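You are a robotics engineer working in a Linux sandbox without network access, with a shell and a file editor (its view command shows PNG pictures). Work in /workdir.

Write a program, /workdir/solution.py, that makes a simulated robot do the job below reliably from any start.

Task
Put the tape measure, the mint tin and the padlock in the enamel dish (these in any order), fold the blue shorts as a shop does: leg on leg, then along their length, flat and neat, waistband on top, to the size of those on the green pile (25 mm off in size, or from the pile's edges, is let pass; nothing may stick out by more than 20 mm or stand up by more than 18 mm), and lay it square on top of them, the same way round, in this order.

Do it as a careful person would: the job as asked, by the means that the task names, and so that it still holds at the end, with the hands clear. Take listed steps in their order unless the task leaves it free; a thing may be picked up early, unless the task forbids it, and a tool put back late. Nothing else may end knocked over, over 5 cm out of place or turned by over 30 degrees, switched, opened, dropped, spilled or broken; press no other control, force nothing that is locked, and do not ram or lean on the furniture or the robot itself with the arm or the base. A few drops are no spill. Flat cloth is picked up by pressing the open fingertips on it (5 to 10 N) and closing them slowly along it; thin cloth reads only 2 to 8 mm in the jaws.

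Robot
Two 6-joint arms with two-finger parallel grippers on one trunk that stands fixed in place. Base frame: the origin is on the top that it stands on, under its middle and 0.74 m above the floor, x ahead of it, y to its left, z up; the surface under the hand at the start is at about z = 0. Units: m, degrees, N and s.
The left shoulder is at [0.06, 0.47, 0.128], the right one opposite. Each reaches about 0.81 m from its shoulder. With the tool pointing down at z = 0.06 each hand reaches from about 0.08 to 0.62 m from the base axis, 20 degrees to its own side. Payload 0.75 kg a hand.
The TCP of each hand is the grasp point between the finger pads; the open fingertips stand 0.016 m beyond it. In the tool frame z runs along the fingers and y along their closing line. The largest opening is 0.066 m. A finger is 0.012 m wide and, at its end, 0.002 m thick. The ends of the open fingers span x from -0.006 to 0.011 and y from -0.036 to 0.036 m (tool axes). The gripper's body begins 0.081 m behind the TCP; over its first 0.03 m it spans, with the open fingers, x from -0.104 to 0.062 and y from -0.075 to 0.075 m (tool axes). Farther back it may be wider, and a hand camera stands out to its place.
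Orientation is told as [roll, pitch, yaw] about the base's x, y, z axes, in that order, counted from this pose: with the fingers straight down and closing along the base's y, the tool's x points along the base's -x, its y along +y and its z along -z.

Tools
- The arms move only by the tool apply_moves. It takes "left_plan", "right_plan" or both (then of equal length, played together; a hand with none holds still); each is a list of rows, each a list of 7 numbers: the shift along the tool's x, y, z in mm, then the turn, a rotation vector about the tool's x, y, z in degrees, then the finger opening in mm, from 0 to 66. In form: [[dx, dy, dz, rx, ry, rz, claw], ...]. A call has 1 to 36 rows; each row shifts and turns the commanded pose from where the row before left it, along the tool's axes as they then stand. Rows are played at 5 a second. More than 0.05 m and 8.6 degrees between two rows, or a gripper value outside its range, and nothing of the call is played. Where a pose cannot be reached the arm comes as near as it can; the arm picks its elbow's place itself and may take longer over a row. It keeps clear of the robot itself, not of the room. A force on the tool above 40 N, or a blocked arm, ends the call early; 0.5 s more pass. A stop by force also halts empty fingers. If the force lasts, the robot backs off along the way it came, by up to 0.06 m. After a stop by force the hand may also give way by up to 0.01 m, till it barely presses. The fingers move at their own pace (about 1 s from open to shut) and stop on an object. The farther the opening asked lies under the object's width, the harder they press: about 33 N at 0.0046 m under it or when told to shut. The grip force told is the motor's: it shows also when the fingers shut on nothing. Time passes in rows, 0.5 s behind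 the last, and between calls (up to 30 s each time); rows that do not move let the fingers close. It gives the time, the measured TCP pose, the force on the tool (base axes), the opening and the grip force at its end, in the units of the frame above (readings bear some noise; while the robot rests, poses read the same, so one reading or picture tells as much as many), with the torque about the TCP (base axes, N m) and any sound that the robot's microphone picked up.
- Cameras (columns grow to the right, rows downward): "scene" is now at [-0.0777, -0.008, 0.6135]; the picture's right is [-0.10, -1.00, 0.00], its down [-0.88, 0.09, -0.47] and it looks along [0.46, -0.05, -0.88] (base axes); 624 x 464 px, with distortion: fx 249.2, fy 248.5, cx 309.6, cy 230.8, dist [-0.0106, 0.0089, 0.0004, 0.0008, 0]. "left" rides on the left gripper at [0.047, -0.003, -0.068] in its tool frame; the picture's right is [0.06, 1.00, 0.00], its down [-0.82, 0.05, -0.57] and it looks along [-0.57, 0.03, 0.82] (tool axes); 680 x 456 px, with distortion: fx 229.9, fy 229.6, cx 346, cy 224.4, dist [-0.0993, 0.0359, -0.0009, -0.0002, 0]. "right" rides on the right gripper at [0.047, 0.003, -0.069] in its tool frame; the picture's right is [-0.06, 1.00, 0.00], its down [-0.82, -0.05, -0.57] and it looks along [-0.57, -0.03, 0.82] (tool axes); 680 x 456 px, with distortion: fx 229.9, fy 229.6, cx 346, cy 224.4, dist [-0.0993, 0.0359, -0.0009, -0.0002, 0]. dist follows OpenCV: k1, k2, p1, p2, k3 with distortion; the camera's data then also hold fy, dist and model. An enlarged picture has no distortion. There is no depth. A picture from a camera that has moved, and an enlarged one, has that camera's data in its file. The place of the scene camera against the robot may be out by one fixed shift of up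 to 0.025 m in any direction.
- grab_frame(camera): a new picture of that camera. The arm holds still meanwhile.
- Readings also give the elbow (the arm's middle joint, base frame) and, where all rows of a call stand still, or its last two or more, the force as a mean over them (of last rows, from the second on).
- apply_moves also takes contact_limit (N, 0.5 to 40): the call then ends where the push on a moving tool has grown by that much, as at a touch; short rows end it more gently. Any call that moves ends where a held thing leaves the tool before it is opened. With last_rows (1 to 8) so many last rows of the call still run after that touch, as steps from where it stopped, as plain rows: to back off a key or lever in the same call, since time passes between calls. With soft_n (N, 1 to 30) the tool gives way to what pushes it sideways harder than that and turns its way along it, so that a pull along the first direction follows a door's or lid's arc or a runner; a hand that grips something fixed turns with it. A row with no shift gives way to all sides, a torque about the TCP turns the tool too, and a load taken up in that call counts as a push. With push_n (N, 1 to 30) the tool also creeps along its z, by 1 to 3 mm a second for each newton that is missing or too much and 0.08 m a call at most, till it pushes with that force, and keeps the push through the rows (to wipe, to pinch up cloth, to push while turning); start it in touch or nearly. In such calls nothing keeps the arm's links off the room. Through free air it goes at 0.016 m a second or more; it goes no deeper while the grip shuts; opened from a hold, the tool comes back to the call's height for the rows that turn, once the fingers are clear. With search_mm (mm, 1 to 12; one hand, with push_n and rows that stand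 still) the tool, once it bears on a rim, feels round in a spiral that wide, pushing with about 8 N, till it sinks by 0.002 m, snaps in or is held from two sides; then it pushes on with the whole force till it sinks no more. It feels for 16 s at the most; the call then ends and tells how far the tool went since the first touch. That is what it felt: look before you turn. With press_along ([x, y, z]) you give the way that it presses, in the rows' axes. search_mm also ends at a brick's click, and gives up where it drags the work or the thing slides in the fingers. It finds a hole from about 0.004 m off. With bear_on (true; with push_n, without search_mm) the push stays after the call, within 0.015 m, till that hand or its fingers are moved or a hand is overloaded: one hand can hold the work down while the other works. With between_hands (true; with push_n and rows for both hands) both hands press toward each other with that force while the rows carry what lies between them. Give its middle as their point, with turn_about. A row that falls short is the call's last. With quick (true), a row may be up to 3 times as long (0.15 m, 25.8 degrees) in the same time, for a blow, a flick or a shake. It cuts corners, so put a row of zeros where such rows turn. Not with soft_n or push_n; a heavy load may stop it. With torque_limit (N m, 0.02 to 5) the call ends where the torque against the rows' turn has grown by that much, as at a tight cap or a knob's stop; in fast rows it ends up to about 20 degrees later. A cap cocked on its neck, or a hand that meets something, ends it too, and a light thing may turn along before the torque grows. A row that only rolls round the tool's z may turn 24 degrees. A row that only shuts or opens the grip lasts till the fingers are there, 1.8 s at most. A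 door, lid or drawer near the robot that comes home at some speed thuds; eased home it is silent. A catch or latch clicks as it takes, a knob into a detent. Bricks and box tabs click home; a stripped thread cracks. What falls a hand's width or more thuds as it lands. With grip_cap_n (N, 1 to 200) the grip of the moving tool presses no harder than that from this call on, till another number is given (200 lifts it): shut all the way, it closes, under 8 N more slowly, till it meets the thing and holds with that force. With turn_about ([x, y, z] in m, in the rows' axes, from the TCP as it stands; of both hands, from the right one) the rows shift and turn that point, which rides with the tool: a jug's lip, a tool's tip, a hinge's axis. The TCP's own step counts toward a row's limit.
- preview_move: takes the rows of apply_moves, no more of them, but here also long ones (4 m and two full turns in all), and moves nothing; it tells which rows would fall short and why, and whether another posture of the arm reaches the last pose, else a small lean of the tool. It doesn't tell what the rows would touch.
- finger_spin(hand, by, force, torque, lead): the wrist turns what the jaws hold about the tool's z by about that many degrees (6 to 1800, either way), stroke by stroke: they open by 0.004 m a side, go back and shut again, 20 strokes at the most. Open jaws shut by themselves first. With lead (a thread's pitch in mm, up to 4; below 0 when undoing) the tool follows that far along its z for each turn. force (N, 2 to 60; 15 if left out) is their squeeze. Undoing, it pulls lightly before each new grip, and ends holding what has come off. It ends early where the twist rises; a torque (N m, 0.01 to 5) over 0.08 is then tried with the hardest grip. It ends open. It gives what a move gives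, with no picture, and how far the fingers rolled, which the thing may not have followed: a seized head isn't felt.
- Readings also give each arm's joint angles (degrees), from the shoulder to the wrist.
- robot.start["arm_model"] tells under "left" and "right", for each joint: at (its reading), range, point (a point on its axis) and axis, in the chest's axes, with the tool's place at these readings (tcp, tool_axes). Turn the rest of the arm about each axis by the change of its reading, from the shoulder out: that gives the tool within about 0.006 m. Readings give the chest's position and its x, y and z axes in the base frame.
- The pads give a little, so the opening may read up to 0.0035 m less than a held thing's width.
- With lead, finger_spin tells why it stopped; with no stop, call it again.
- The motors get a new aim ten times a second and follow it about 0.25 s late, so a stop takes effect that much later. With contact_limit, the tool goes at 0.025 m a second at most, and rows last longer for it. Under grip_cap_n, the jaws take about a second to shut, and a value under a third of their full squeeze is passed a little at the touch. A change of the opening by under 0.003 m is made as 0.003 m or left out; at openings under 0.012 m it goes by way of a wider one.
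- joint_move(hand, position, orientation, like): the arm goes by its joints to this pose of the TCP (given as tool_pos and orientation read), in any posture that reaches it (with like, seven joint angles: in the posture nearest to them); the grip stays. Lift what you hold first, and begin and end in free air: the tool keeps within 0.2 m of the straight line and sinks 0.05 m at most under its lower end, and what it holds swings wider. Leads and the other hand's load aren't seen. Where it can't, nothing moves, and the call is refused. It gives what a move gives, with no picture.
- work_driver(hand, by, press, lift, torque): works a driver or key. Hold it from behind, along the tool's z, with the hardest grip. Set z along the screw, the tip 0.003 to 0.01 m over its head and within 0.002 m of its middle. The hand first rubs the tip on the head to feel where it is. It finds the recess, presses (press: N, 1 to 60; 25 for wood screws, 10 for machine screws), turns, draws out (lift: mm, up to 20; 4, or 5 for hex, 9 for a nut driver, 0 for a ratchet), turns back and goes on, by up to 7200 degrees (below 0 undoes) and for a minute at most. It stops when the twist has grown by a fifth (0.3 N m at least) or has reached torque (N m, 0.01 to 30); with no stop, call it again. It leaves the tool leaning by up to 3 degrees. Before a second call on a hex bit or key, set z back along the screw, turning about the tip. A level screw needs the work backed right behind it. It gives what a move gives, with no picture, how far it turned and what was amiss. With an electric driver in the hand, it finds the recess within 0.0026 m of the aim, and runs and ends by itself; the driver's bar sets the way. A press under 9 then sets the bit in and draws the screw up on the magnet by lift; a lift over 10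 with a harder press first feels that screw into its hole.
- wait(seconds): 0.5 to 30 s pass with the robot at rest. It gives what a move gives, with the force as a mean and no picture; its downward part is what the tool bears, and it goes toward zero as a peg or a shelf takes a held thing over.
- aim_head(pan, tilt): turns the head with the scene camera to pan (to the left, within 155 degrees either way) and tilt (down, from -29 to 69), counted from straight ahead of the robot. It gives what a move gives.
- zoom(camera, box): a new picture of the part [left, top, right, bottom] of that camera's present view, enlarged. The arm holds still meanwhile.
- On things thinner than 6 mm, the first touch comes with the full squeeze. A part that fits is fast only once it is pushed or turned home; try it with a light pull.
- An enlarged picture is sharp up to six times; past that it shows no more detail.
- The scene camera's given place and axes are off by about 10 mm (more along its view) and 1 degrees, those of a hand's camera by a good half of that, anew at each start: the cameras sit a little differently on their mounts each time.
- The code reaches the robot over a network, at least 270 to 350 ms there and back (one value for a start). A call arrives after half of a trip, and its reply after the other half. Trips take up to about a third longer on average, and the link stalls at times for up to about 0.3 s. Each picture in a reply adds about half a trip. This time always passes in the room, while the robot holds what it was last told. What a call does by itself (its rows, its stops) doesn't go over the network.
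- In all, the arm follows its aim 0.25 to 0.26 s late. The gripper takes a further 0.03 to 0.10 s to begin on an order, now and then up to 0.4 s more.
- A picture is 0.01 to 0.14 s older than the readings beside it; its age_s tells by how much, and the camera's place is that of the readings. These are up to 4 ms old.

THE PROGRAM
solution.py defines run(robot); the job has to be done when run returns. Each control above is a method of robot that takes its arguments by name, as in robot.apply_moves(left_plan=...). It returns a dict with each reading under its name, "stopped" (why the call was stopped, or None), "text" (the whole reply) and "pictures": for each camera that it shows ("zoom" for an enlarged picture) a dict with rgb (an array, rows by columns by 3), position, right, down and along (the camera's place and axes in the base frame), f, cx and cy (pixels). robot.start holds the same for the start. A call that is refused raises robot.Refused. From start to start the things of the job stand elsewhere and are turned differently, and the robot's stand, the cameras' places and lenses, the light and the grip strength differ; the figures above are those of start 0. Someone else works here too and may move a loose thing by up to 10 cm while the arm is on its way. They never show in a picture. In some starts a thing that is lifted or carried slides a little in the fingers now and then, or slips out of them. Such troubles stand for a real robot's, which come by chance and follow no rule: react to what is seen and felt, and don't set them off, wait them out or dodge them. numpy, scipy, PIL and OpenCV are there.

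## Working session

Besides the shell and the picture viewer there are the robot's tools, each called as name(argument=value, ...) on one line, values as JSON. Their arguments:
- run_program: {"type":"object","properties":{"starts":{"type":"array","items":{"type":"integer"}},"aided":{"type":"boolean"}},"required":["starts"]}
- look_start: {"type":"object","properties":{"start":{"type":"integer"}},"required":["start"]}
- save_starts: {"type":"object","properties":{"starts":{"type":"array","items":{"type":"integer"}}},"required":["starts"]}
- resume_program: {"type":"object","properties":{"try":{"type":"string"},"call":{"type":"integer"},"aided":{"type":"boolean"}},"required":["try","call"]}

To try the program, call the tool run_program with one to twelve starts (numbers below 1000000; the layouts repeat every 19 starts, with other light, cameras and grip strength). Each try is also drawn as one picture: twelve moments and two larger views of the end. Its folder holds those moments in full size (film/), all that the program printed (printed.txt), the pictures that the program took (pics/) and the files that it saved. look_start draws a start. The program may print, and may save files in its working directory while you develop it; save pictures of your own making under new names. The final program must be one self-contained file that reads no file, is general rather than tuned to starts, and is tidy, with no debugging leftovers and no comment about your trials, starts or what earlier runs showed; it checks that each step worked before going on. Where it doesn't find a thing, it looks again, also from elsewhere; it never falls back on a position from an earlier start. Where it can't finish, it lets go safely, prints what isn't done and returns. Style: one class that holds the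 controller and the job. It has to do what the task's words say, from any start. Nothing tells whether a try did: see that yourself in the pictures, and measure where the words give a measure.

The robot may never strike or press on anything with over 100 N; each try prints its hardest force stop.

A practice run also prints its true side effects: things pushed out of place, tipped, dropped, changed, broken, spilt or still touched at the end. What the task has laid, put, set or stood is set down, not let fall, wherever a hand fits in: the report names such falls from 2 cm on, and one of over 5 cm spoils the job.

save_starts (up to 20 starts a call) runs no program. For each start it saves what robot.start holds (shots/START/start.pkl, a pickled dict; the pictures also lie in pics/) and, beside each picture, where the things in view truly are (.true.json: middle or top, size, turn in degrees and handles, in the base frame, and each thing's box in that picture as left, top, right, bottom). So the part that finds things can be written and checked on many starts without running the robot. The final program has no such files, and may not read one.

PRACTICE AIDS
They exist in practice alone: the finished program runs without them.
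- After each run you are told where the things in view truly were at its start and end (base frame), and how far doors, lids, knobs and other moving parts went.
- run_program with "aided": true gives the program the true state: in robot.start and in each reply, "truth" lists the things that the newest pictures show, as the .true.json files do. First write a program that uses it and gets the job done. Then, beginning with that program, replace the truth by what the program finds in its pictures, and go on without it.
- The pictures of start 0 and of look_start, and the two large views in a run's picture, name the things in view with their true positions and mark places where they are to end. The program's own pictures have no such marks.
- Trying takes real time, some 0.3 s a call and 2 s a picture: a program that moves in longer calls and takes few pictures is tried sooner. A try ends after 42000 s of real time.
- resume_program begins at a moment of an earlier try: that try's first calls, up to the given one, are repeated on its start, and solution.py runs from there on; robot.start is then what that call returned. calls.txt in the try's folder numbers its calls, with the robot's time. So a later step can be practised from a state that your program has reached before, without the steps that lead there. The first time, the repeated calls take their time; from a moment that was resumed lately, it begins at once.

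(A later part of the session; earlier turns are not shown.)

```bash
cd /workdir && cat src/40_cloth.py | sed -n 1,520p
```

```text
    # ---- Handling cloth ----

    def holds(self, hand, least=ONE_LAYER):
        return self.claw[hand] == 0 and self.width(hand) > least

    def tip(self, hand):
        point, axes = self.aim[hand]
        return point + TIP * axes[:, 2]

    def felt_tip(self, hand):
        point, axes = self.pose(hand)
        return point + TIP * axes[:, 2]

    def floor(self, point):
        """The height of what the cloth lies on at a point."""
        return PILE_TOP if depth_in(placed(FOLDED, self.pile), point) > -0.008 else 0.0

    def can_pinch(self, hand, point):
        """Whether a point is within reach, on the table and clear of the dish and the robot."""
        return (distance(point, SHOULDER[hand][:2]) < 0.74 and 0.05 < point[0] < self.far_edge - 0.02
                and min(distance(point, SHOULDER[h][:2]) for h in HANDS) > 0.15
                and distance(point, 0) > 0.11 and self.inset(point, self.dish) < -0.03)

    def bend(self, hand, point, axes):
        """How far the wrist is bent downward, in radians."""
        twist, bend = self.joints(hand, point, axes)[3:5]
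        return bend * np.cos(twist)

    def strain(self, hand, point, axes):
        """Zero if the arm reaches a pose with its wrist neither straight enough to flip nor at its stop."""
        swing, _, _, twist, bend, _ = self.joints(hand, point, axes)
        sidelong = abs(wrap(np.degrees(swing) - self.outward(hand, point))) / 60
        return max(0, 40 * (0.002 - self.slack(hand, point, axes)), 0.3 - bend * np.cos(twist), bend - 2.05, sidelong - 1)

    def reaching(self, hand, tip, axes, lean=0):
        """The pose with the fingertips at a point, leaned outward from these axes as nearly as wanted."""
        out = self.outward(hand, tip)
        tip = tip - max(distance(tip[:2], SHOULDER[hand][:2]) - FARTHEST, 0) * at(heading(out), 0)
        turns = [tool_axes(0, a, out) @ FINGERS_DOWN @ axes for a in sorted(range(0, 126, 3), key=lambda a: abs(a - lean))]
        poses = [(tip - TIP * turn[:, 2], turn) for turn in turns]
        return min(poses, key=lambda pose: (self.bend(hand, *pose) < 0.13, self.strain(hand, *pose)))

    def level_pinch(self, hand, tip, yaw, pitch=0, roll=0):
        """The pose nearest to this yaw and pitch that puts both fingertips down about a point."""
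        out = self.outward(hand, tip)
        for turn in out + np.linspace(1, 0, 16) * np.clip(wrap(yaw - out), -135, 135):
            for slant in sorted(range(0, 49, 3), key=lambda a: abs(a - pitch)):
                axes = self.pitched(turn, slant, roll * (1 - slant / 48))
                if not self.strain(hand, tip - TIP * axes[:, 2], axes):
                    return tip - TIP * axes[:, 2], axes
        return self.reaching(hand, tip, tool_axes(out), 48)

    def yaw(self, hand):
        """The turn of a hand about the vertical, apart from its lean."""
        quaternion = Rot.from_matrix(self.aim[hand][1] @ FINGERS_DOWN).as_quat()
        return wrap(2 * bearing(quaternion[[3, 2]]))

    @staticmethod
    def lean_apart(tips):
        """The lean that keeps the grippers' bodies clear of each other."""
        return min(220 * (0.32 - distance(*tips)), 39) if len(tips) == 2 else 0

    def holding_at(self, stop):
        """The leg that takes the hands to {hand: (fingertip point, yaw)}."""
        lean = self.lean_apart([tip for tip, _ in stop.values()])
        return {h: (*self.reaching(h, np.array(tip), tool_axes(yaw), lean), None) for h, (tip, yaw) in stop.items()}

    def carry(self, *legs, speed=0.22, **options):
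        """Move with the cloth in hand, and make sure that it still is."""
        hands = [h for h in HANDS if h in legs[-1]]
        self.move(*[leg | {"speed": speed} for leg in legs], **options)
        if not all(self.holds(h) for h in hands):
            raise Setback("the cloth slipped")
        if any(distance(self.aim[h][0], legs[-1][h][0]) > 0.03 for h in hands):
            raise Setback(self.reading["stopped"] or "an arm fell short")

    def follow_push(self, hand, way):
        """Bring the aim up to date after the hand has crept along a direction."""
        point = self.pose(hand)[0]
        lead = self.aim[hand][0] - point
        self.aim[hand] = (point + np.clip(lead + (0.004 - lead @ way) * way, -0.011, 0.011), self.aim[hand][1])

    def edge_grip(self, hand, point, deep, opening, yaw=None):
        """A grip with one finger on each side of an edge; deep is the bearing into the cloth."""
        near = self.outward(hand, point) if yaw is None else yaw
        yaw = near + wrap(deep + 90 - near, 180)
        return Grip(point + (opening / 2000 - 0.010) * heading(deep), yaw, opening, np.sign(wrap(deep - yaw)))

    def pinch(self, grips, thickness=0.004, pitch=0):
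        """Press the open fingertips on the cloth at {hand: grip} and shut them."""
        poses = {}
        for hand, (point, yaw, _, side, _) in grips.items():
            tip = at(point - 0.002 * heading(self.outward(hand, point)), self.floor(point) + thickness)
            poses[hand] = self.level_pinch(hand, tip, yaw, pitch, -7 * side)
        above = {h: (point + 0.05 * UP - 0.034 * axes[:, 2], axes, grips[h].opening) for h, (point, axes) in poses.items()}
        down = {h: (point, None, None) for h, (point, _) in poses.items()}
        if not self.move(*self.leaving(grips), above | {"speed": 0.24}, down | {"speed": 0.14}):
            raise Setback("the way to the cloth was blocked")
        press = unit(sum(-UP @ axes for _, axes in poses.values()))
        together = all(-UP @ axes @ press > 0.96 for _, axes in poses.values())
        for hands in [list(grips)] if together else [[h] for h in grips]:
            press = unit(sum(-UP @ poses[h][1] for h in hands))
            shut = {h: (poses[h][0] + CLOSING_SHIFT * grips[h].side * at(poses[h][1][:, 1], 0), None, 0) for h in hands}
            if self.move({h: (None, None, None) for h in hands} | {"rows": 2},
                         shut | {"rows": 3 if grips[hands[0]].side else 1}, push_n=7, press_along=press.tolist()):
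                for hand in hands:
                    self.follow_push(hand, poses[hand][1] @ press)
            else:
                self.move({h: (None, None, 0) for h in hands})

    def take(self, grips, edge, **how):
        """Pinch the cloth; a hand that comes up empty tries again, farther inside the outline."""
        steps = 0.008 * heading(np.arange(0, 360, 15)).T
        for _ in range(3):
            self.pinch(grips, **how)
            grips = {h: grip._replace(point=max(grip.point + steps, key=lambda p: depth_in(edge, p)),
                                      opening=min(grip.opening + 6, 66))
                     for h, grip in grips.items() if not self.holds(h, grip.least)}
            if not grips:
                return
        self.park(*HANDS)
        raise Setback("the fingers came up empty")

    def settle(self, tips, speed=0.08):
        """Take the fingertips to {hand: point}, aiming off by as much as they trail now."""
        goals = {h: tip + self.aim[h][0] - self.pose(h)[0] for h, tip in tips.items()}
        self.move({h: (*self.reaching(h, goal, self.aim[h][1]), None) for h, goal in goals.items()} | {"speed": speed})

    def stroke_out(self, tips, ways):
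        """Let go of the cloth at {hand: point} and stroke its edge out along {hand: bearing}."""
        self.move({h: (None, None, 16) for h in tips})
        self.settle({h: tip + at(0.048 * heading(ways[h]), 0) for h, tip in tips.items()})

    def release(self, tips, ways):
        self.settle(tips)
        self.stroke_out(tips, ways)

    def let_go(self):
        """Lay whatever cloth is still held between the dish and the pile, and clear the hands away."""
        holding = [h for h in HANDS if self.holds(h)][:1]
        self.park(*[h for h in HANDS if h not in holding])
        for hand in holding:
            route = [(0.46, 0.0, 0.60), (0.52, -0.02, 0.50), (0.43, 0.0, 0.28), (0.19, 0.04, 0.04)]
            self.move(self.holding_at({hand: (at(self.tip(hand), max(self.tip(hand)[2], 0.4)), self.yaw(hand))}),
                      *[self.holding_at({hand: ((x, y * SIDE[hand] - 0.01, z), -70 * SIDE[hand])}) for x, y, z in route])
            self.last_hold, self.laid = "any", []
            self.park(hand)

    # ---- Seeing cloth ----

    def edge_in(self, pic, whole=False):
        """The outline of the largest blue patch, or of all, taken to lie on the table and over the pile."""
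        edges, pile = [], placed(FOLDED, self.pile)
        mask = cv2.fillPoly(colour_mask(pic["rgb"], "blue"), [np.int32(project(pic, POST))], 0)
        for shape in outlines(mask)[:3 if whole else 1]:
            points = on_plane(pic, shape, 0.005)
            for z in np.linspace(0, PILE_TOP, 7)[1:]:
                raised = on_plane(pic, shape, z + 0.005)
                borne = np.array([depth_in(pile, p) > 1.3 * (z - PILE_TOP) - 0.015 for p in raised])
                points[borne] = raised[borne]
            if area(shape) > 400:
                edges.append(resampled(ndimage.gaussian_filter1d(points, 1.2, axis=0, mode="wrap")))
        return np.vstack(edges) if edges else None

    def survey(self, whole=False):
        """The outline of the blue shorts."""
        for _ in range(2):
            edge = self.edge_in(self.frame("scene"), whole)
            if edge is not None:
                low, high = edge.min(0) - 0.04, edge.max(0) + 0.04
                middle = (low + high) / 2
                edge = self.edge_in(self.look(at(middle, self.floor(middle)), *(high - low) / 2), whole)
            if edge is not None:
                return edge
            self.let_go()
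        raise Unfinished("the blue shorts were not found")

    def find_pile(self):
        """Find the pile; while the shorts hide its shape, it keeps its last place."""
        self.pile = self.pile_in(self.look((0.37, 0.44, 0), 0.25, 0.39)) or self.pile_in(self.frame("scene")) or self.pile
        if self.pile is None:
            raise Unfinished("the green pile was not found")

    def pile_in(self, pic):
        """The place of the pile in a picture: bare, partly covered, or with the folded shorts on it."""
        table = [(0.08, 0, 0), (self.far_edge + 0.05, 0, 0), (self.far_edge + 0.05, 0.86, 0), (0.08, 0.86, 0)]
        table = cv2.fillPoly(np.zeros(pic["rgb"].shape[:2], np.uint8), [np.int32(project(pic, table))], 1)
        olive, blue = (colour_mask(pic["rgb"], colour) & table for colour in ("olive", "blue"))
        views = [(olive, cv2.dilate(blue, np.ones((13, 13))), PILE_TOP - 0.008, 0.3)]
        if self.pile:
            views.append((olive | blue, 0 * blue, PILE_TOP + 0.016, 0.85))
        for mask, hidden, top, least in views:
            for shape in outlines(cv2.morphologyEx(mask, cv2.MORPH_CLOSE, np.ones((7, 7))))[:1]:
                if least < area(on_plane(pic, shape, top)) / area(FOLDED) < 1.3:
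                    place, misfit = self.fit_pile(pic, shape, hidden, top)
                    if misfit < 0.012:
                        return place
        return None

    def fit_pile(self, pic, shape, hidden, top):
        """The place of the pile that suits the rims of its silhouette, as far as they show, and the misfit."""
        ways, outline = heading(np.arange(0, 360, 10)), on_plane(pic, shape, top / 2)
        columns, rows = shape[(outline @ ways).argmax(0)].T
        ways = ways[:, hidden[rows, columns] == 0]
        if ways.shape[1] < 15:
            return None, np.inf
        reach = np.minimum(*[(on_plane(pic, shape, z) @ ways).max(0) for z in (0, top)]) + 0.006
        fits = [least_squares(lambda p: (placed(FOLDED, (p[:2], p[2])) @ ways).max(0) - reach, [*origin, yaw],
                              loss="soft_l1", f_scale=0.003, x_scale=[0.01, 0.01, 3])
                for origin, yaw in filter(None, (self.pile, fit_shape(resampled(outline), FOLDED)[0]))]
        best = min(fits, key=lambda fit: fit.cost)
        return (best.x[:2], best.x[2]), abs(best.fun).mean()

    @staticmethod
    def stitching(pic, edge, deep):
        """How clearly the waistband's two rows of stitches run beside each point of an edge."""
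        shade = np.log(cv2.GaussianBlur(pic["raw"]["rgb"].astype(np.float32).mean(2), (0, 0), 0.9) + 5)
        strip = np.array([[(a, b) for b in np.arange(-0.021, 0.022, 0.0015)] for a in np.arange(0, 0.070, 0.001)])
        best = np.zeros(len(edge))
        for turn in (-14, -7, 0, 7, 14):
            across = turned(deep, turn)
            grid = edge[:, None, None] + np.einsum("abk,nkj->nabj", strip, np.stack([across, turned(across, 90)], 1))
            pixels = project(pic, np.insert(grid, 2, 0.005, axis=3))
            tone = ndimage.map_coordinates(shade, pixels.T[::-1], order=1, mode="nearest").reshape(grid.shape[:3])
            tone = ndimage.uniform_filter1d(tone, 5, axis=2)
            before, after = np.roll(tone, 3, 1), np.roll(tone, -3, 1)
            groove = np.clip(np.minimum(before, after) - tone, -0.01, 0.04)
            groove[ndimage.maximum_filter1d(abs(before - after), 7, axis=1) > 0.22] = -0.01
            line = ndimage.maximum_filter1d(groove, 3, axis=1).mean(2)
            line -= np.maximum(np.median(line[:, 8:64], axis=1), 0)[:, None]
            second = ndimage.maximum_filter1d(line, 13, axis=1)
            best = np.maximum(best, np.minimum(line[:, 9:26], second[:, 39:56]).max(1))
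        return best

    def stitching_along(self, edge):
        """Look closely for stitches along all of an edge."""
        score, deep, unseen = np.zeros(len(edge)), inward(edge, 5), np.ones(len(edge), bool)
        while unseen.sum() > 12:
            rest = edge[unseen]
            first = rest[np.argmax(rest[:, 1])]
            part = unseen & (abs(edge - first) < (0.26, 0.26)).all(1)
            covered = np.vstack([edge[part], edge[part] + 0.06 * deep[part]])
            low, high = covered.min(0) - 0.02, covered.max(0) + 0.02
            score[part] = self.stitching(self.look(at((low + high) / 2, 0), *(high - low) / 2), edge[part], deep[part])
            unseen &= ~part
        return score

    def find_waistband(self, edge):
        """The two ends of the straight stretch of the outline along which the waistband runs."""
        size = len(edge)
        total = np.cumsum(np.tile(np.minimum(self.stitching_along(edge), 0.016) - 0.007, 2))
        merit, first, count = max((total[i + n] - total[i], i, n) for i in range(size) for n in range(10, 100))
        if merit < 0.15:
            return None
        edge = np.roll(edge, size // 2 - first - count // 2, 0)
        seed = edge[size // 2 - count // 2:][:count]
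        own = within(edge, (seed.mean(0), bearing(seed[count // 2:].mean(0) - seed[:count // 2].mean(0))))
        stretches = ndimage.label(abs(own[:, 1]) < 0.04)[0]
        straight = stretches == stretches[size // 2]
        return [edge[straight][np.argmax(own[straight] @ (end, -1))] for end in (-1, 1)]

    def front_sign(self, edge, place):
        """How clearly the spread shorts show their front, whose waistband lies short of the back's."""
        own = within(edge, place)
        middle = edge[(own[:, 0] < 0.1) & (abs(own[:, 1]) < 0.09)]
        if not len(middle):
            return np.inf
        deep = np.tile(heading(place[1]), (len(middle), 1))
        pic = self.look(at(placed((0.08, 0), place), 0), 0.16, 0.22)
        return max(np.median(self.stitching(pic, middle + short * deep, deep)) for short in np.arange(0.014, 0.05, 0.008))

    # ---- Spreading ----

    def abreast(self, x, z, span, lane=SPREAD_LANE):
        return self.holding_at({h: ((x, lane + SIDE[h] * span / 2, z), -90 * SIDE[h]) for h in HANDS})

    def span(self):
        return distance(*map(self.tip, HANDS))

    def stretch(self, *legs):
        """Carry the cloth while the hands creep apart until it is taut."""
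        turns = [(h, leg[h][1]) for leg in legs for h in HANDS]
        apart = unit(sum(SIDE[h] * axes[1] for h, axes in turns))
        self.carry(*legs, push_n=TENSION, press_along=apart.tolist())
        for hand in HANDS:
            self.follow_push(hand, self.aim[hand][1] @ apart)

    def hang(self):
        """Raise both hands and part them until the cloth is taut; gives how far it hangs down."""
        x, z = 0.40, 0.52
        rise = {h: (at(self.tip(h), 0.14), self.yaw(h)) for h in HANDS}
        self.carry(self.holding_at(rise), self.abreast(x, z, self.span()))
        for gain in (0.055, 0.10, 0.14, 0.14):
            before = self.span()
            gain = min(gain, WIDEST - before)
            if gain > 0.03:
                self.stretch(self.abreast(x, z, before) | {"rows": gain / (CREEP * TENSION * ROW_S)})
            if self.span() < before + 0.75 * gain:
                break
        pic, drops = self.frame("scene"), np.arange(0, LENGTH - 0.012, 0.005)
        across = SPREAD_LANE + np.linspace(-0.4, 0.4, 21) * self.span()
        pixels = project(pic, [(x, y, z - drop) for y in across for drop in drops])
        blue = ndimage.map_coordinates(colour_mask(pic["rgb"], "blue"), pixels.T[::-1], order=0)
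        return drops[blue.reshape(len(across), -1).any(0)].max(initial=0.2)

    def lay_out(self, drop):
        """Sweep the hanging cloth onto the table, drawing it toward the robot."""
        span, near = self.span(), np.clip(0.54 - drop, NEAR, 0.18)
        far = min(0.61, near + drop + 0.16)
        route = [(far, drop + 0.03), (far - 0.05, drop - 0.01), (far - 0.13, drop - 0.04), (near + 0.09, 0.10)]
        lane, last_span = max(SPREAD_LANE, self.side_lane() + span / 2), min(span, 0.52)
        self.carry(*[self.abreast(x, z, span, lane) for x, z in route],
                   self.abreast(near, 0.015, last_span, min(lane, 0.30 - last_span / 2)))

    def lay_across(self):
        """Lay the shorts with the waist to the right, so that the hands take it the other way round next."""
        route = [((0.46, 0.26), 0.50, 45), ((0.45, 0.25), 0.42, 40), ((0.39, 0.10), 0.22, 10),
                 ((0.345, -0.07), 0.04, ACROSS + 90)]
        half = self.span() / 2
        self.carry(*[self.holding_at({"left": (at(middle + half * heading(line), z), -135),
                                      "right": (at(middle - half * heading(line), z), line)}) for middle, z, line in route])

    def lay_flat(self):
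        """Lower the shorts by the waist behind the table and draw them over its edge, which opens the legs."""
        span, lane, edge = self.span(), FOLDING_LANE, self.far_edge
        self.carry(self.abreast(0.68, 0.50, span - 0.02, 0), self.abreast(edge + 0.10, 0.30, span - 0.02, 0),
                   self.abreast(edge + 0.06, 0.07, span - 0.01, lane))
        route = [(edge - 0.05, 0.04), (edge - 0.16, 0.10), (0.32, 0.18)]
        self.stretch(*[self.abreast(x, z, span, lane) for x, z in route])
        span, near = self.span(), WAIST_AT + 0.03
        self.carry(self.abreast(near + 0.08, 0.11, span, lane), self.abreast(near, 0.025, span - 0.012, lane))
        self.release({h: at(self.tip(h), 0.008) for h in HANDS}, {h: 165 * SIDE[h] for h in HANDS})
        # A finger may have got inside the waistband, which drops off it only when slack.
        self.step("left", self.aim["left"][0] + (0, -0.05, 0.07))

    def share_out(self, points):
        """Two points as a grip for each hand, facing each other; None if the hands cannot take them."""
        for left, right in sorted([points, points[::-1]], key=lambda pair: pair[1][1]):
            if self.can_pinch("left", left) and self.can_pinch("right", right) and unit(left - right)[1] > -0.3:
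                return {"left": Grip(left, bearing(right - left)), "right": Grip(right, bearing(left - right))}
        return None

    def end_grips(self, ends):
        """Grips across both ends of a run of the outline, or as near to them as the hands reach."""
        along, length = bearing(ends[1] - ends[0]), distance(*ends)
        for first, last in sorted(product(np.arange(0.02, 0.2, 0.03), repeat=2), key=sum):
            grips = self.share_out(placed([(first, 0), (length - last, 0)], (ends[0], along)))
            if grips and length - first - last > 0.11:
                return {h: self.edge_grip(h, grip.point, along + 90, 46, grip.yaw) for h, grip in grips.items()}
        return None

    def corner_grips(self, edge):
        """Grips on the two far corners if they lie abreast, as the ends of a creased waistband do."""
        corners = np.array([edge[np.argmax(edge @ heading(turn))] - 0.04 * heading(turn) for turn in (25, -25)])
        along, across = abs(corners[0] - corners[1])
        return along < 0.06 and across > 0.145 and self.share_out(corners)

    def times_held(self, point):
        """In how many rounds in a row the part of the cloth that lies at a point has been held."""
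        gap, times = min([(distance(point, spot), times) for spot, times in self.laid], default=(0, 0))
        return times if gap < 0.22 else 0

    def wide_grips(self, edge, band):
        """Grips far apart: on the legs if the waistband shows, else on the far tip and a fresh end, or across."""
        spots, deep = edge[::3], inward(edge, 8)[::3]
        inside = spots + deep * (0.03 + 0.016 * np.maximum(-deep[:, :1], 0))
        apart = distance(spots[:, None], spots)
        if band:
            bonus = distance(spots[:, None], np.linspace(*band)).min(1)
            merit = apart + 1.2 * (bonus[:, None] + bonus)
        elif self.last_hold:
            merit = apart + 4 * spots[:, :1] - 0.3 * np.array([self.times_held(p) > 1 for p in inside])
        else:
            merit = (spots @ heading(75))[:, None] + spots @ heading(-75)
        reached = np.array([any(self.can_pinch(h, p) for h in HANDS) and depth_in(edge, p) > 0.018 for p in inside])
        pairs = sorted(np.argwhere(reached[:, None] & reached & (apart > 0.17)), key=lambda pair: -merit[tuple(pair)])
        return next(filter(None, (self.share_out(inside[pair]) for pair in pairs)), None)

    def shake_out(self, edge):
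        """Lift the shorts by their top layer with one hand, so that folds fall open, and lay them in the middle."""
        spots = [(h, p) for h in HANDS for depth in (0.03, 0.07) for p in (edge + depth * inward(edge, 8))[::4]
                 if self.can_pinch(h, p)]
        if not spots:
            raise Unfinished("the blue shorts are out of reach")
        merit = [3 * depth_in(edge, point) - distance(point, SHOULDER[hand][:2]) / 4 for hand, point in spots]
        hand, point = spots[np.argmax(merit + self.chance.uniform(0, 0.08, len(spots)))]
        self.take({hand: Grip(point, self.outward(hand, point))}, edge, thickness=0.012)
        self.carry(self.holding_at({hand: (at(point, 0.3), self.yaw(hand))}))
        self.patience = PATIENCE
        self.let_go()

    def choose_hold(self, edge, nearly_flat):
        """The best hold that the shorts offer, and its grips."""
        across = self.last_hold == "across"
        if nearly_flat or across or self.last_hold == "waist":
            band = [edge[np.argmax(edge @ heading((ACROSS if across else 180) + turn))] for turn in (-31, 31)]
        else:
            band = area(edge) > 0.27 * area(FLAT) and self.find_waistband(edge)
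        if nearly_flat or across or band and (band[1] - band[0])[1] > 0.26:
            grips = self.end_grips(band)
        else:
            grips = not band and self.last_hold == "any" and self.corner_grips(edge)
        if grips:
            return "waist", grips
        return "legs" if band else "any", self.patience > 0 and self.wide_grips(edge, band)

    def spread(self, edge, nearly_flat, turn_over):
        """One round of taking a better hold, letting the shorts hang out and laying them down.

        A hold by both legs leaves the waistband flat at the far side, and a hold by its ends lays all flat.
        """
        hold, grips = self.choose_hold(edge, nearly_flat)
        if not grips or self.patience < -3:
            return self.shake_out(edge)
        times = {h: 1 + self.times_held(grips[h].point) for h in HANDS}
        self.last_hold, self.laid, self.patience = None, [], self.patience - 1
        self.take(grips, edge, pitch=self.lean_apart([grip.point for grip in grips.values()]),
                  thickness=0.004 if hold == "waist" else 0.010)
        drop = self.hang()
        if not (hold == "waist" and 0.27 < self.span() < 0.41 and drop > 0.42):
            self.lay_out(drop)
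            self.laid = [(self.tip(h)[:2], times[h]) for h in HANDS]
        elif turn_over:
            self.lay_across()
            hold = "across"
        else:
            self.lay_flat()
        self.park(*HANDS)
        self.last_hold = hold

    # ---- Folding and stacking ----

    @staticmethod
    def sides_at(edge, place, along):
        """How far to the right and to the left the cloth reaches, this far from the waist."""
        own = within(edge, place)
        across = own[abs(own[:, 0] - along) < 0.008, 1]
        if not len(across):
            raise Setback("the shorts do not lie as expected")
        return across.min(), across.max()

    def side_points(self, edge, place, along):
        """The points of the right and the left edge, this far from the waist."""
        return placed([(along, across) for across in self.sides_at(edge, place, along)], place)

    def seam_ends(self, edge, yaw, side):
        """Where the hands take one side of the shorts: at the waistband, and a little above the hem."""
        waist, hem = (edge[np.argmax(edge @ heading(yaw + side * way))] for way in (150, 50))
        own = within(edge, (hem, yaw))
        above = abs(own[:, 0] + ABOVE_HEM) < 0.008
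        if not above.any():
            raise Setback("the shorts do not lie as expected")
        return {"left": waist + 0.014 * heading(yaw), "right": edge[above][np.argmax(side * own[above, 1])]}

    def fold_legs(self, edge, place):
        """Lift the right half, draw the shorts to the right by it, and lay it over onto the left half."""
        ends = self.seam_ends(edge, place[1], -1)
        self.take({h: self.edge_grip(h, ends[h], place[1] + 90, 36, 0) for h in HANDS}, edge)
        held = {h: within(self.felt_tip(h)[:2], place) for h in HANDS}
        aside = np.array([WAIST_AT, self.side_lane()]), -12

        def leg(tips, lean=0):
            return {h: (*self.reaching(h, tips[h], tool_axes(0), lean * (h == "left")), None) for h in HANDS}

        def raised(spot, out, up):
            return leg({h: at(placed((along, 0), spot) + (0, out * across), -up * across)
                        for h, (along, across) in held.items()})

        def short_of(back, up):
            return leg({h: goals[h] + held[h][1] * np.array([0, back, -up]) for h in HANDS}, 40)

        self.carry(raised(place, 0.9, 0.4), raised(place, 0.6, 0.95), raised(aside, 0.38, 1.0), speed=0.16)
        edge = self.survey(whole=True)
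        goals = self.seam_ends(edge[edge[:, 0] < self.far_edge + 0.04], 0, 1)
        if any(distance(goals[h], aside[0] + turned(held[h] * (1, -1), -3)) > 0.12 for h in HANDS):
            raise Setback("the left half does not lie as expected")
        goals = {h: at(goals[h] - (0, 0.008), 0.014) for h in HANDS}
        self.carry(short_of(0.9, 0.7), short_of(0.3, 0.25), short_of(0.04, 0.08), speed=0.16)
        self.release(goals, {"left": 95, "right": 85})
        self.park("right")
        self.smooth(np.linspace(goals["left"][:2], goals["right"][:2], 7)[[3, 1, 5]])

    def smooth(self, spots):
        """Turn out the upper leg's side seam: one finger holds the cloth down while the other opens over it."""
        out = at(heading(105), 0)
        for spot in spots:
            point, axes = self.level_pinch("left", at(spot, 0.008) - 0.045 * out, 15)
            self.move(*self.leaving(["left"]), {"left": (point + 0.06 * UP, axes, 0)},
                      {"left": (point, None, None), "speed": 0.14})
            self.move({"left": (None, None, None), "rows": 2}, {"left": (point + 0.033 * out, None, 66), "rows": 5},
                      push_n=3, press_along=(-UP @ axes).tolist())
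            self.aim["left"] = self.pose("left")[0], axes
        self.park("left")

    def push_pile(self, push):
        """Slide the pile with both fingertips against the side of its lowest pair; False if they cannot get there."""
        def behind(part, gap, z):
            place = pushed(self.pile, push, part)
            axes = self.pitched(place[1] + push.square + 180, -22)
            tip = at(placed(push.spot - gap * heading(push.square), place), z)
            return {"left": (tip - TIP * axes[:, 2], axes, 66), "speed": 0.1}

        for gap in (0.025, 0.05):
            down = self.move(behind(0, gap + 0.01, 0.12) | {"speed": 0.24}, behind(0, gap, 0.008))
            if down and self.felt_tip("left")[2] < 0.019:
                parts = np.linspace(0, 1, 2 + int(push.length / 0.06))
                done = self.move(*[behind(part, 0, 0.012) for part in parts], behind(1, 0.035, 0.03))
                self.pile = pushed(self.pile, push, 1 if done else 0.5)
                self.park("left")
                return True
        self.park("left")
        return False

    def trespass(self, place):
        """How far the pile would reach over the table's edges, onto the left arm's foot or into the shorts' lane."""
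        x, y = placed(FOLDED, place).T
        return np.max([0 * x, x - self.far_edge, y - 0.77, np.minimum(0.18 - x, y - 0.35), 0.145 - y])

    def plan_push(self, goal, tolerance):
        """The first of the one or two pushes that bring the pile nearest to a place."""
```

```bash
cd /workdir && sed -n 520,670p src/40_cloth.py; cat src/90_run.py
```

```text
        """The first of the one or two pushes that bring the pile nearest to a place."""
        pushes = [Push(spot, square, skew, length) for first, last, square in PILE_SIDES
                  for spot, skew, length in product(np.linspace(first, last, 9), (-6, 0, 6), np.arange(0.015, 0.32, 0.012))]
        after, before = [pushed(self.pile, push) for push in pushes], [pushed(goal, push, -1) for push in pushes]
        reached = np.array([centred(place) for place in after]) / tolerance
        direct = distance(reached, centred(goal) / tolerance)
        gap, second = cKDTree([centred(place) / tolerance for place in before]).query(reached)
        risk = np.array([6 * push.length ** 2 for push in pushes])
        cost = risk + np.minimum(direct, gap + 0.5 + risk[second])
        return pushes[np.argmin(cost + [100 * self.trespass(place) for place in after])]

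    def slide_pile(self, goal, tolerance):
        """Push the pile until it lies near enough to a place."""
        for pushes in range(12):
            self.find_pile()
            if mismatch(self.pile, goal, tolerance) < min(1.1 + 0.15 * pushes, 1.7):
                return
            self.push_pile(self.plan_push(goal, tolerance))
        raise Unfinished("the pile could not be slid to its place")

    def side_lane(self):
        """How far to the right the shorts can lie beside the dish."""
        ys = np.arange(-0.19, 0, 0.005)
        return next(y for y in ys if max(self.inset((x, y), self.dish) for x in np.arange(0.1, 0.6, 0.01)) < -0.05)

    def folding_pose(self, hand, tip, yaw):
        """The pose that takes a hand's end of the fold to a point, leaned inward as far as its wrist allows."""
        tip = tip + UP * max(self.aim[hand][0][2] - self.pose(hand)[0][2] - 0.004, 0)
        poses = [self.reaching(hand, tip, tool_axes(yaw, lean, yaw - 90 * SIDE[hand]))
                 for lean in range(FOLD_LEAN[hand], -1, -5)]
        return min(poses, key=lambda pose: self.strain(hand, *pose))

    def fold_across(self, edge, place):
        """Lift the shorts by the line of the second fold, so that they hang doubled, and lay them on the pile."""
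        waist, hip = (self.side_points(edge, place, along)[0] for along in (0.04, 0.23))
        place = waist, bearing(hip - waist)
        own = within(edge, place)
        place = placed((np.median(own[(own[:, 0] < 0.03) & (abs(own[:, 1] - 0.09) < 0.06), 0]), 0), place), place[1]
        # A slant of the fold swings the hem's corner in or out, to the pile's width.
        slant = np.clip(0.3 * (0.320 - within(edge, place)[:, 1].max()), -0.005, 0.006)
        along = {h: FOLD_AT + SIDE[h] * slant for h in HANDS}
        right, left = self.side_points(edge, place, along["right"])[0], self.side_points(edge, place, along["left"])[1]
        opening = np.clip(44 + 1000 * (distance(left, right) - 0.278), 44, 66)
        self.take({"left": self.edge_grip("left", left, place[1] - 90, opening, 0)._replace(least=BOTH_LEGS),
                   "right": self.edge_grip("right", right, place[1] + 90, 40, 0)}, edge, thickness=0.005)
        held = {h: np.array([along[h], within(self.felt_tip(h)[:2], place)[1]]) for h in HANDS}

        def tips(spot, short, z):
            return {h: at(placed(held[h] - (short, 0), spot), z) for h in HANDS}

        def leg(spot, short, z):
            return {h: (*self.folding_pose(h, tip, spot[1]), None) for h, tip in tips(spot, short, z).items()}

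        shift = np.array([0.0, 0.008])
        for leeway in (1.0, 1.15, 1.3, np.inf):
            self.carry(leg(place, 0.02, 0.15), leg(place, 0.09, 0.33), speed=0.18)
            place = placed(shift, self.pile), self.pile[1]
            for route in LANDING:
                self.carry(*[leg(place, short, PILE_TOP + z) for short, z in route], speed=0.15)
            self.settle(tips(place, -0.005, PILE_TOP + 0.020))
            near, right, _, left = self.overhang()
            if not leeway < max(abs(near) / 0.014, abs(right - left) / 0.016, abs(right + left) / 0.021) < 4:
                break
            shift = np.clip(shift + (0.5 * near, 0.4 * (right - left)), -0.035, 0.035)
        self.stroke_out(tips(place, -0.005, PILE_TOP + 0.020), {h: place[1] + 90 * SIDE[h] for h in HANDS})
        self.park(*HANDS)

    def overhang(self):
        """How far the shorts reach beyond the pile's near, right, far and left edge."""
        pic = self.look(at(placed(PILE_MIDDLE, self.pile), PILE_TOP), 0.23, 0.25)
        shapes = outlines(colour_mask(pic["rgb"], "blue"))
        if not shapes:
            raise Setback("the shorts are not on the pile")
        low, high = (within(on_plane(pic, shapes[0], PILE_TOP + z), self.pile) for z in (0.006, 0.016))
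        return np.r_[-low.min(0), high.max(0) - FOLDED.max(0)]

    def stack(self):
        """Fold the shorts, which should lie leg on leg, onto the pile; True if they come out neat."""
        edge = self.survey()
        place, misfit = fit_shape(edge, LEG_ON_LEG)
        if misfit > 0.045:
            self.last_hold, self.patience = None, 0
            raise Setback("they do not lie leg on leg")
        # The pile stays near the x of its home, and leaves room for a finger beside the shorts.
        least = min(centred(self.home)[0] - 0.18, 0.22), self.side_points(edge, place, FOLD_AT)[1, 1] + 0.095
        self.slide_pile((np.maximum(PILE_AT_HAND[0], least), PILE_AT_HAND[1]), (0.04, 0.014, 9))
        edge = self.survey()
        self.patience = 0
        self.fold_across(edge, fit_shape(edge, LEG_ON_LEG)[0])
        over = self.overhang()
        return over.max() < 0.020 and abs(np.r_[over, over[:2] + over[2:]]).max() < 0.025

    def advance(self):
        """Look at the shorts and do the next thing that they need; True once they lie neatly on the pile."""
        if self.last_hold == "side":
            return self.stack()
        self.find_pile()
        cleared = (placed(FOLDED, self.pile)[:, 1].min() > PILE_ASIDE[0][1] - 0.045
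                   or self.push_pile(self.plan_push(PILE_ASIDE, (0.08, 0.02, 12))))
        edge = self.survey()
        place, misfit = fit_shape(edge, FLAT)
        nearly_flat = area(edge) > 0.78 * area(FLAT) and misfit < 0.11
        front = self.front_sign(edge, place) if nearly_flat else np.inf
        if not cleared:
            self.shake_out(edge)
        elif misfit < 0.035 and front > self.front_mark:
            self.last_hold = "side"
            self.fold_legs(edge, place)
        else:
            self.spread(edge, nearly_flat, turn_over=front <= self.front_mark)
            if self.last_hold == "across":
                self.front_mark = 0.95 * front
        return False

    def stack_shorts(self):
        self.find_pile()
        self.home = self.pile
        try:
            for _ in range(36):
                try:
                    if self.advance():
                        return
                except Setback as setback:
                    print(f"Looking at the shorts again: {setback}.")
                    self.let_go()
            raise Unfinished("the shorts did not come out neat")
        finally:
            self.let_go()
            self.slide_pile(self.home, (0.024, 0.024, 13))

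    def run(self):
        steps = {"the things put in the dish": self.fill_dish, "the shorts folded and on the pile": self.stack_shorts,
                 "the last look at the dish": self.check_dish}
        try:
            self.calibrate()
            for name, step in list(steps.items()):
                step()
                del steps[name]
        except (Unfinished, self.robot.Refused) as problem:
            self.let_go()
            print(f"Not done: {', '.join(steps)} ({problem}).")


def run(robot):
    Job(robot).run()
```

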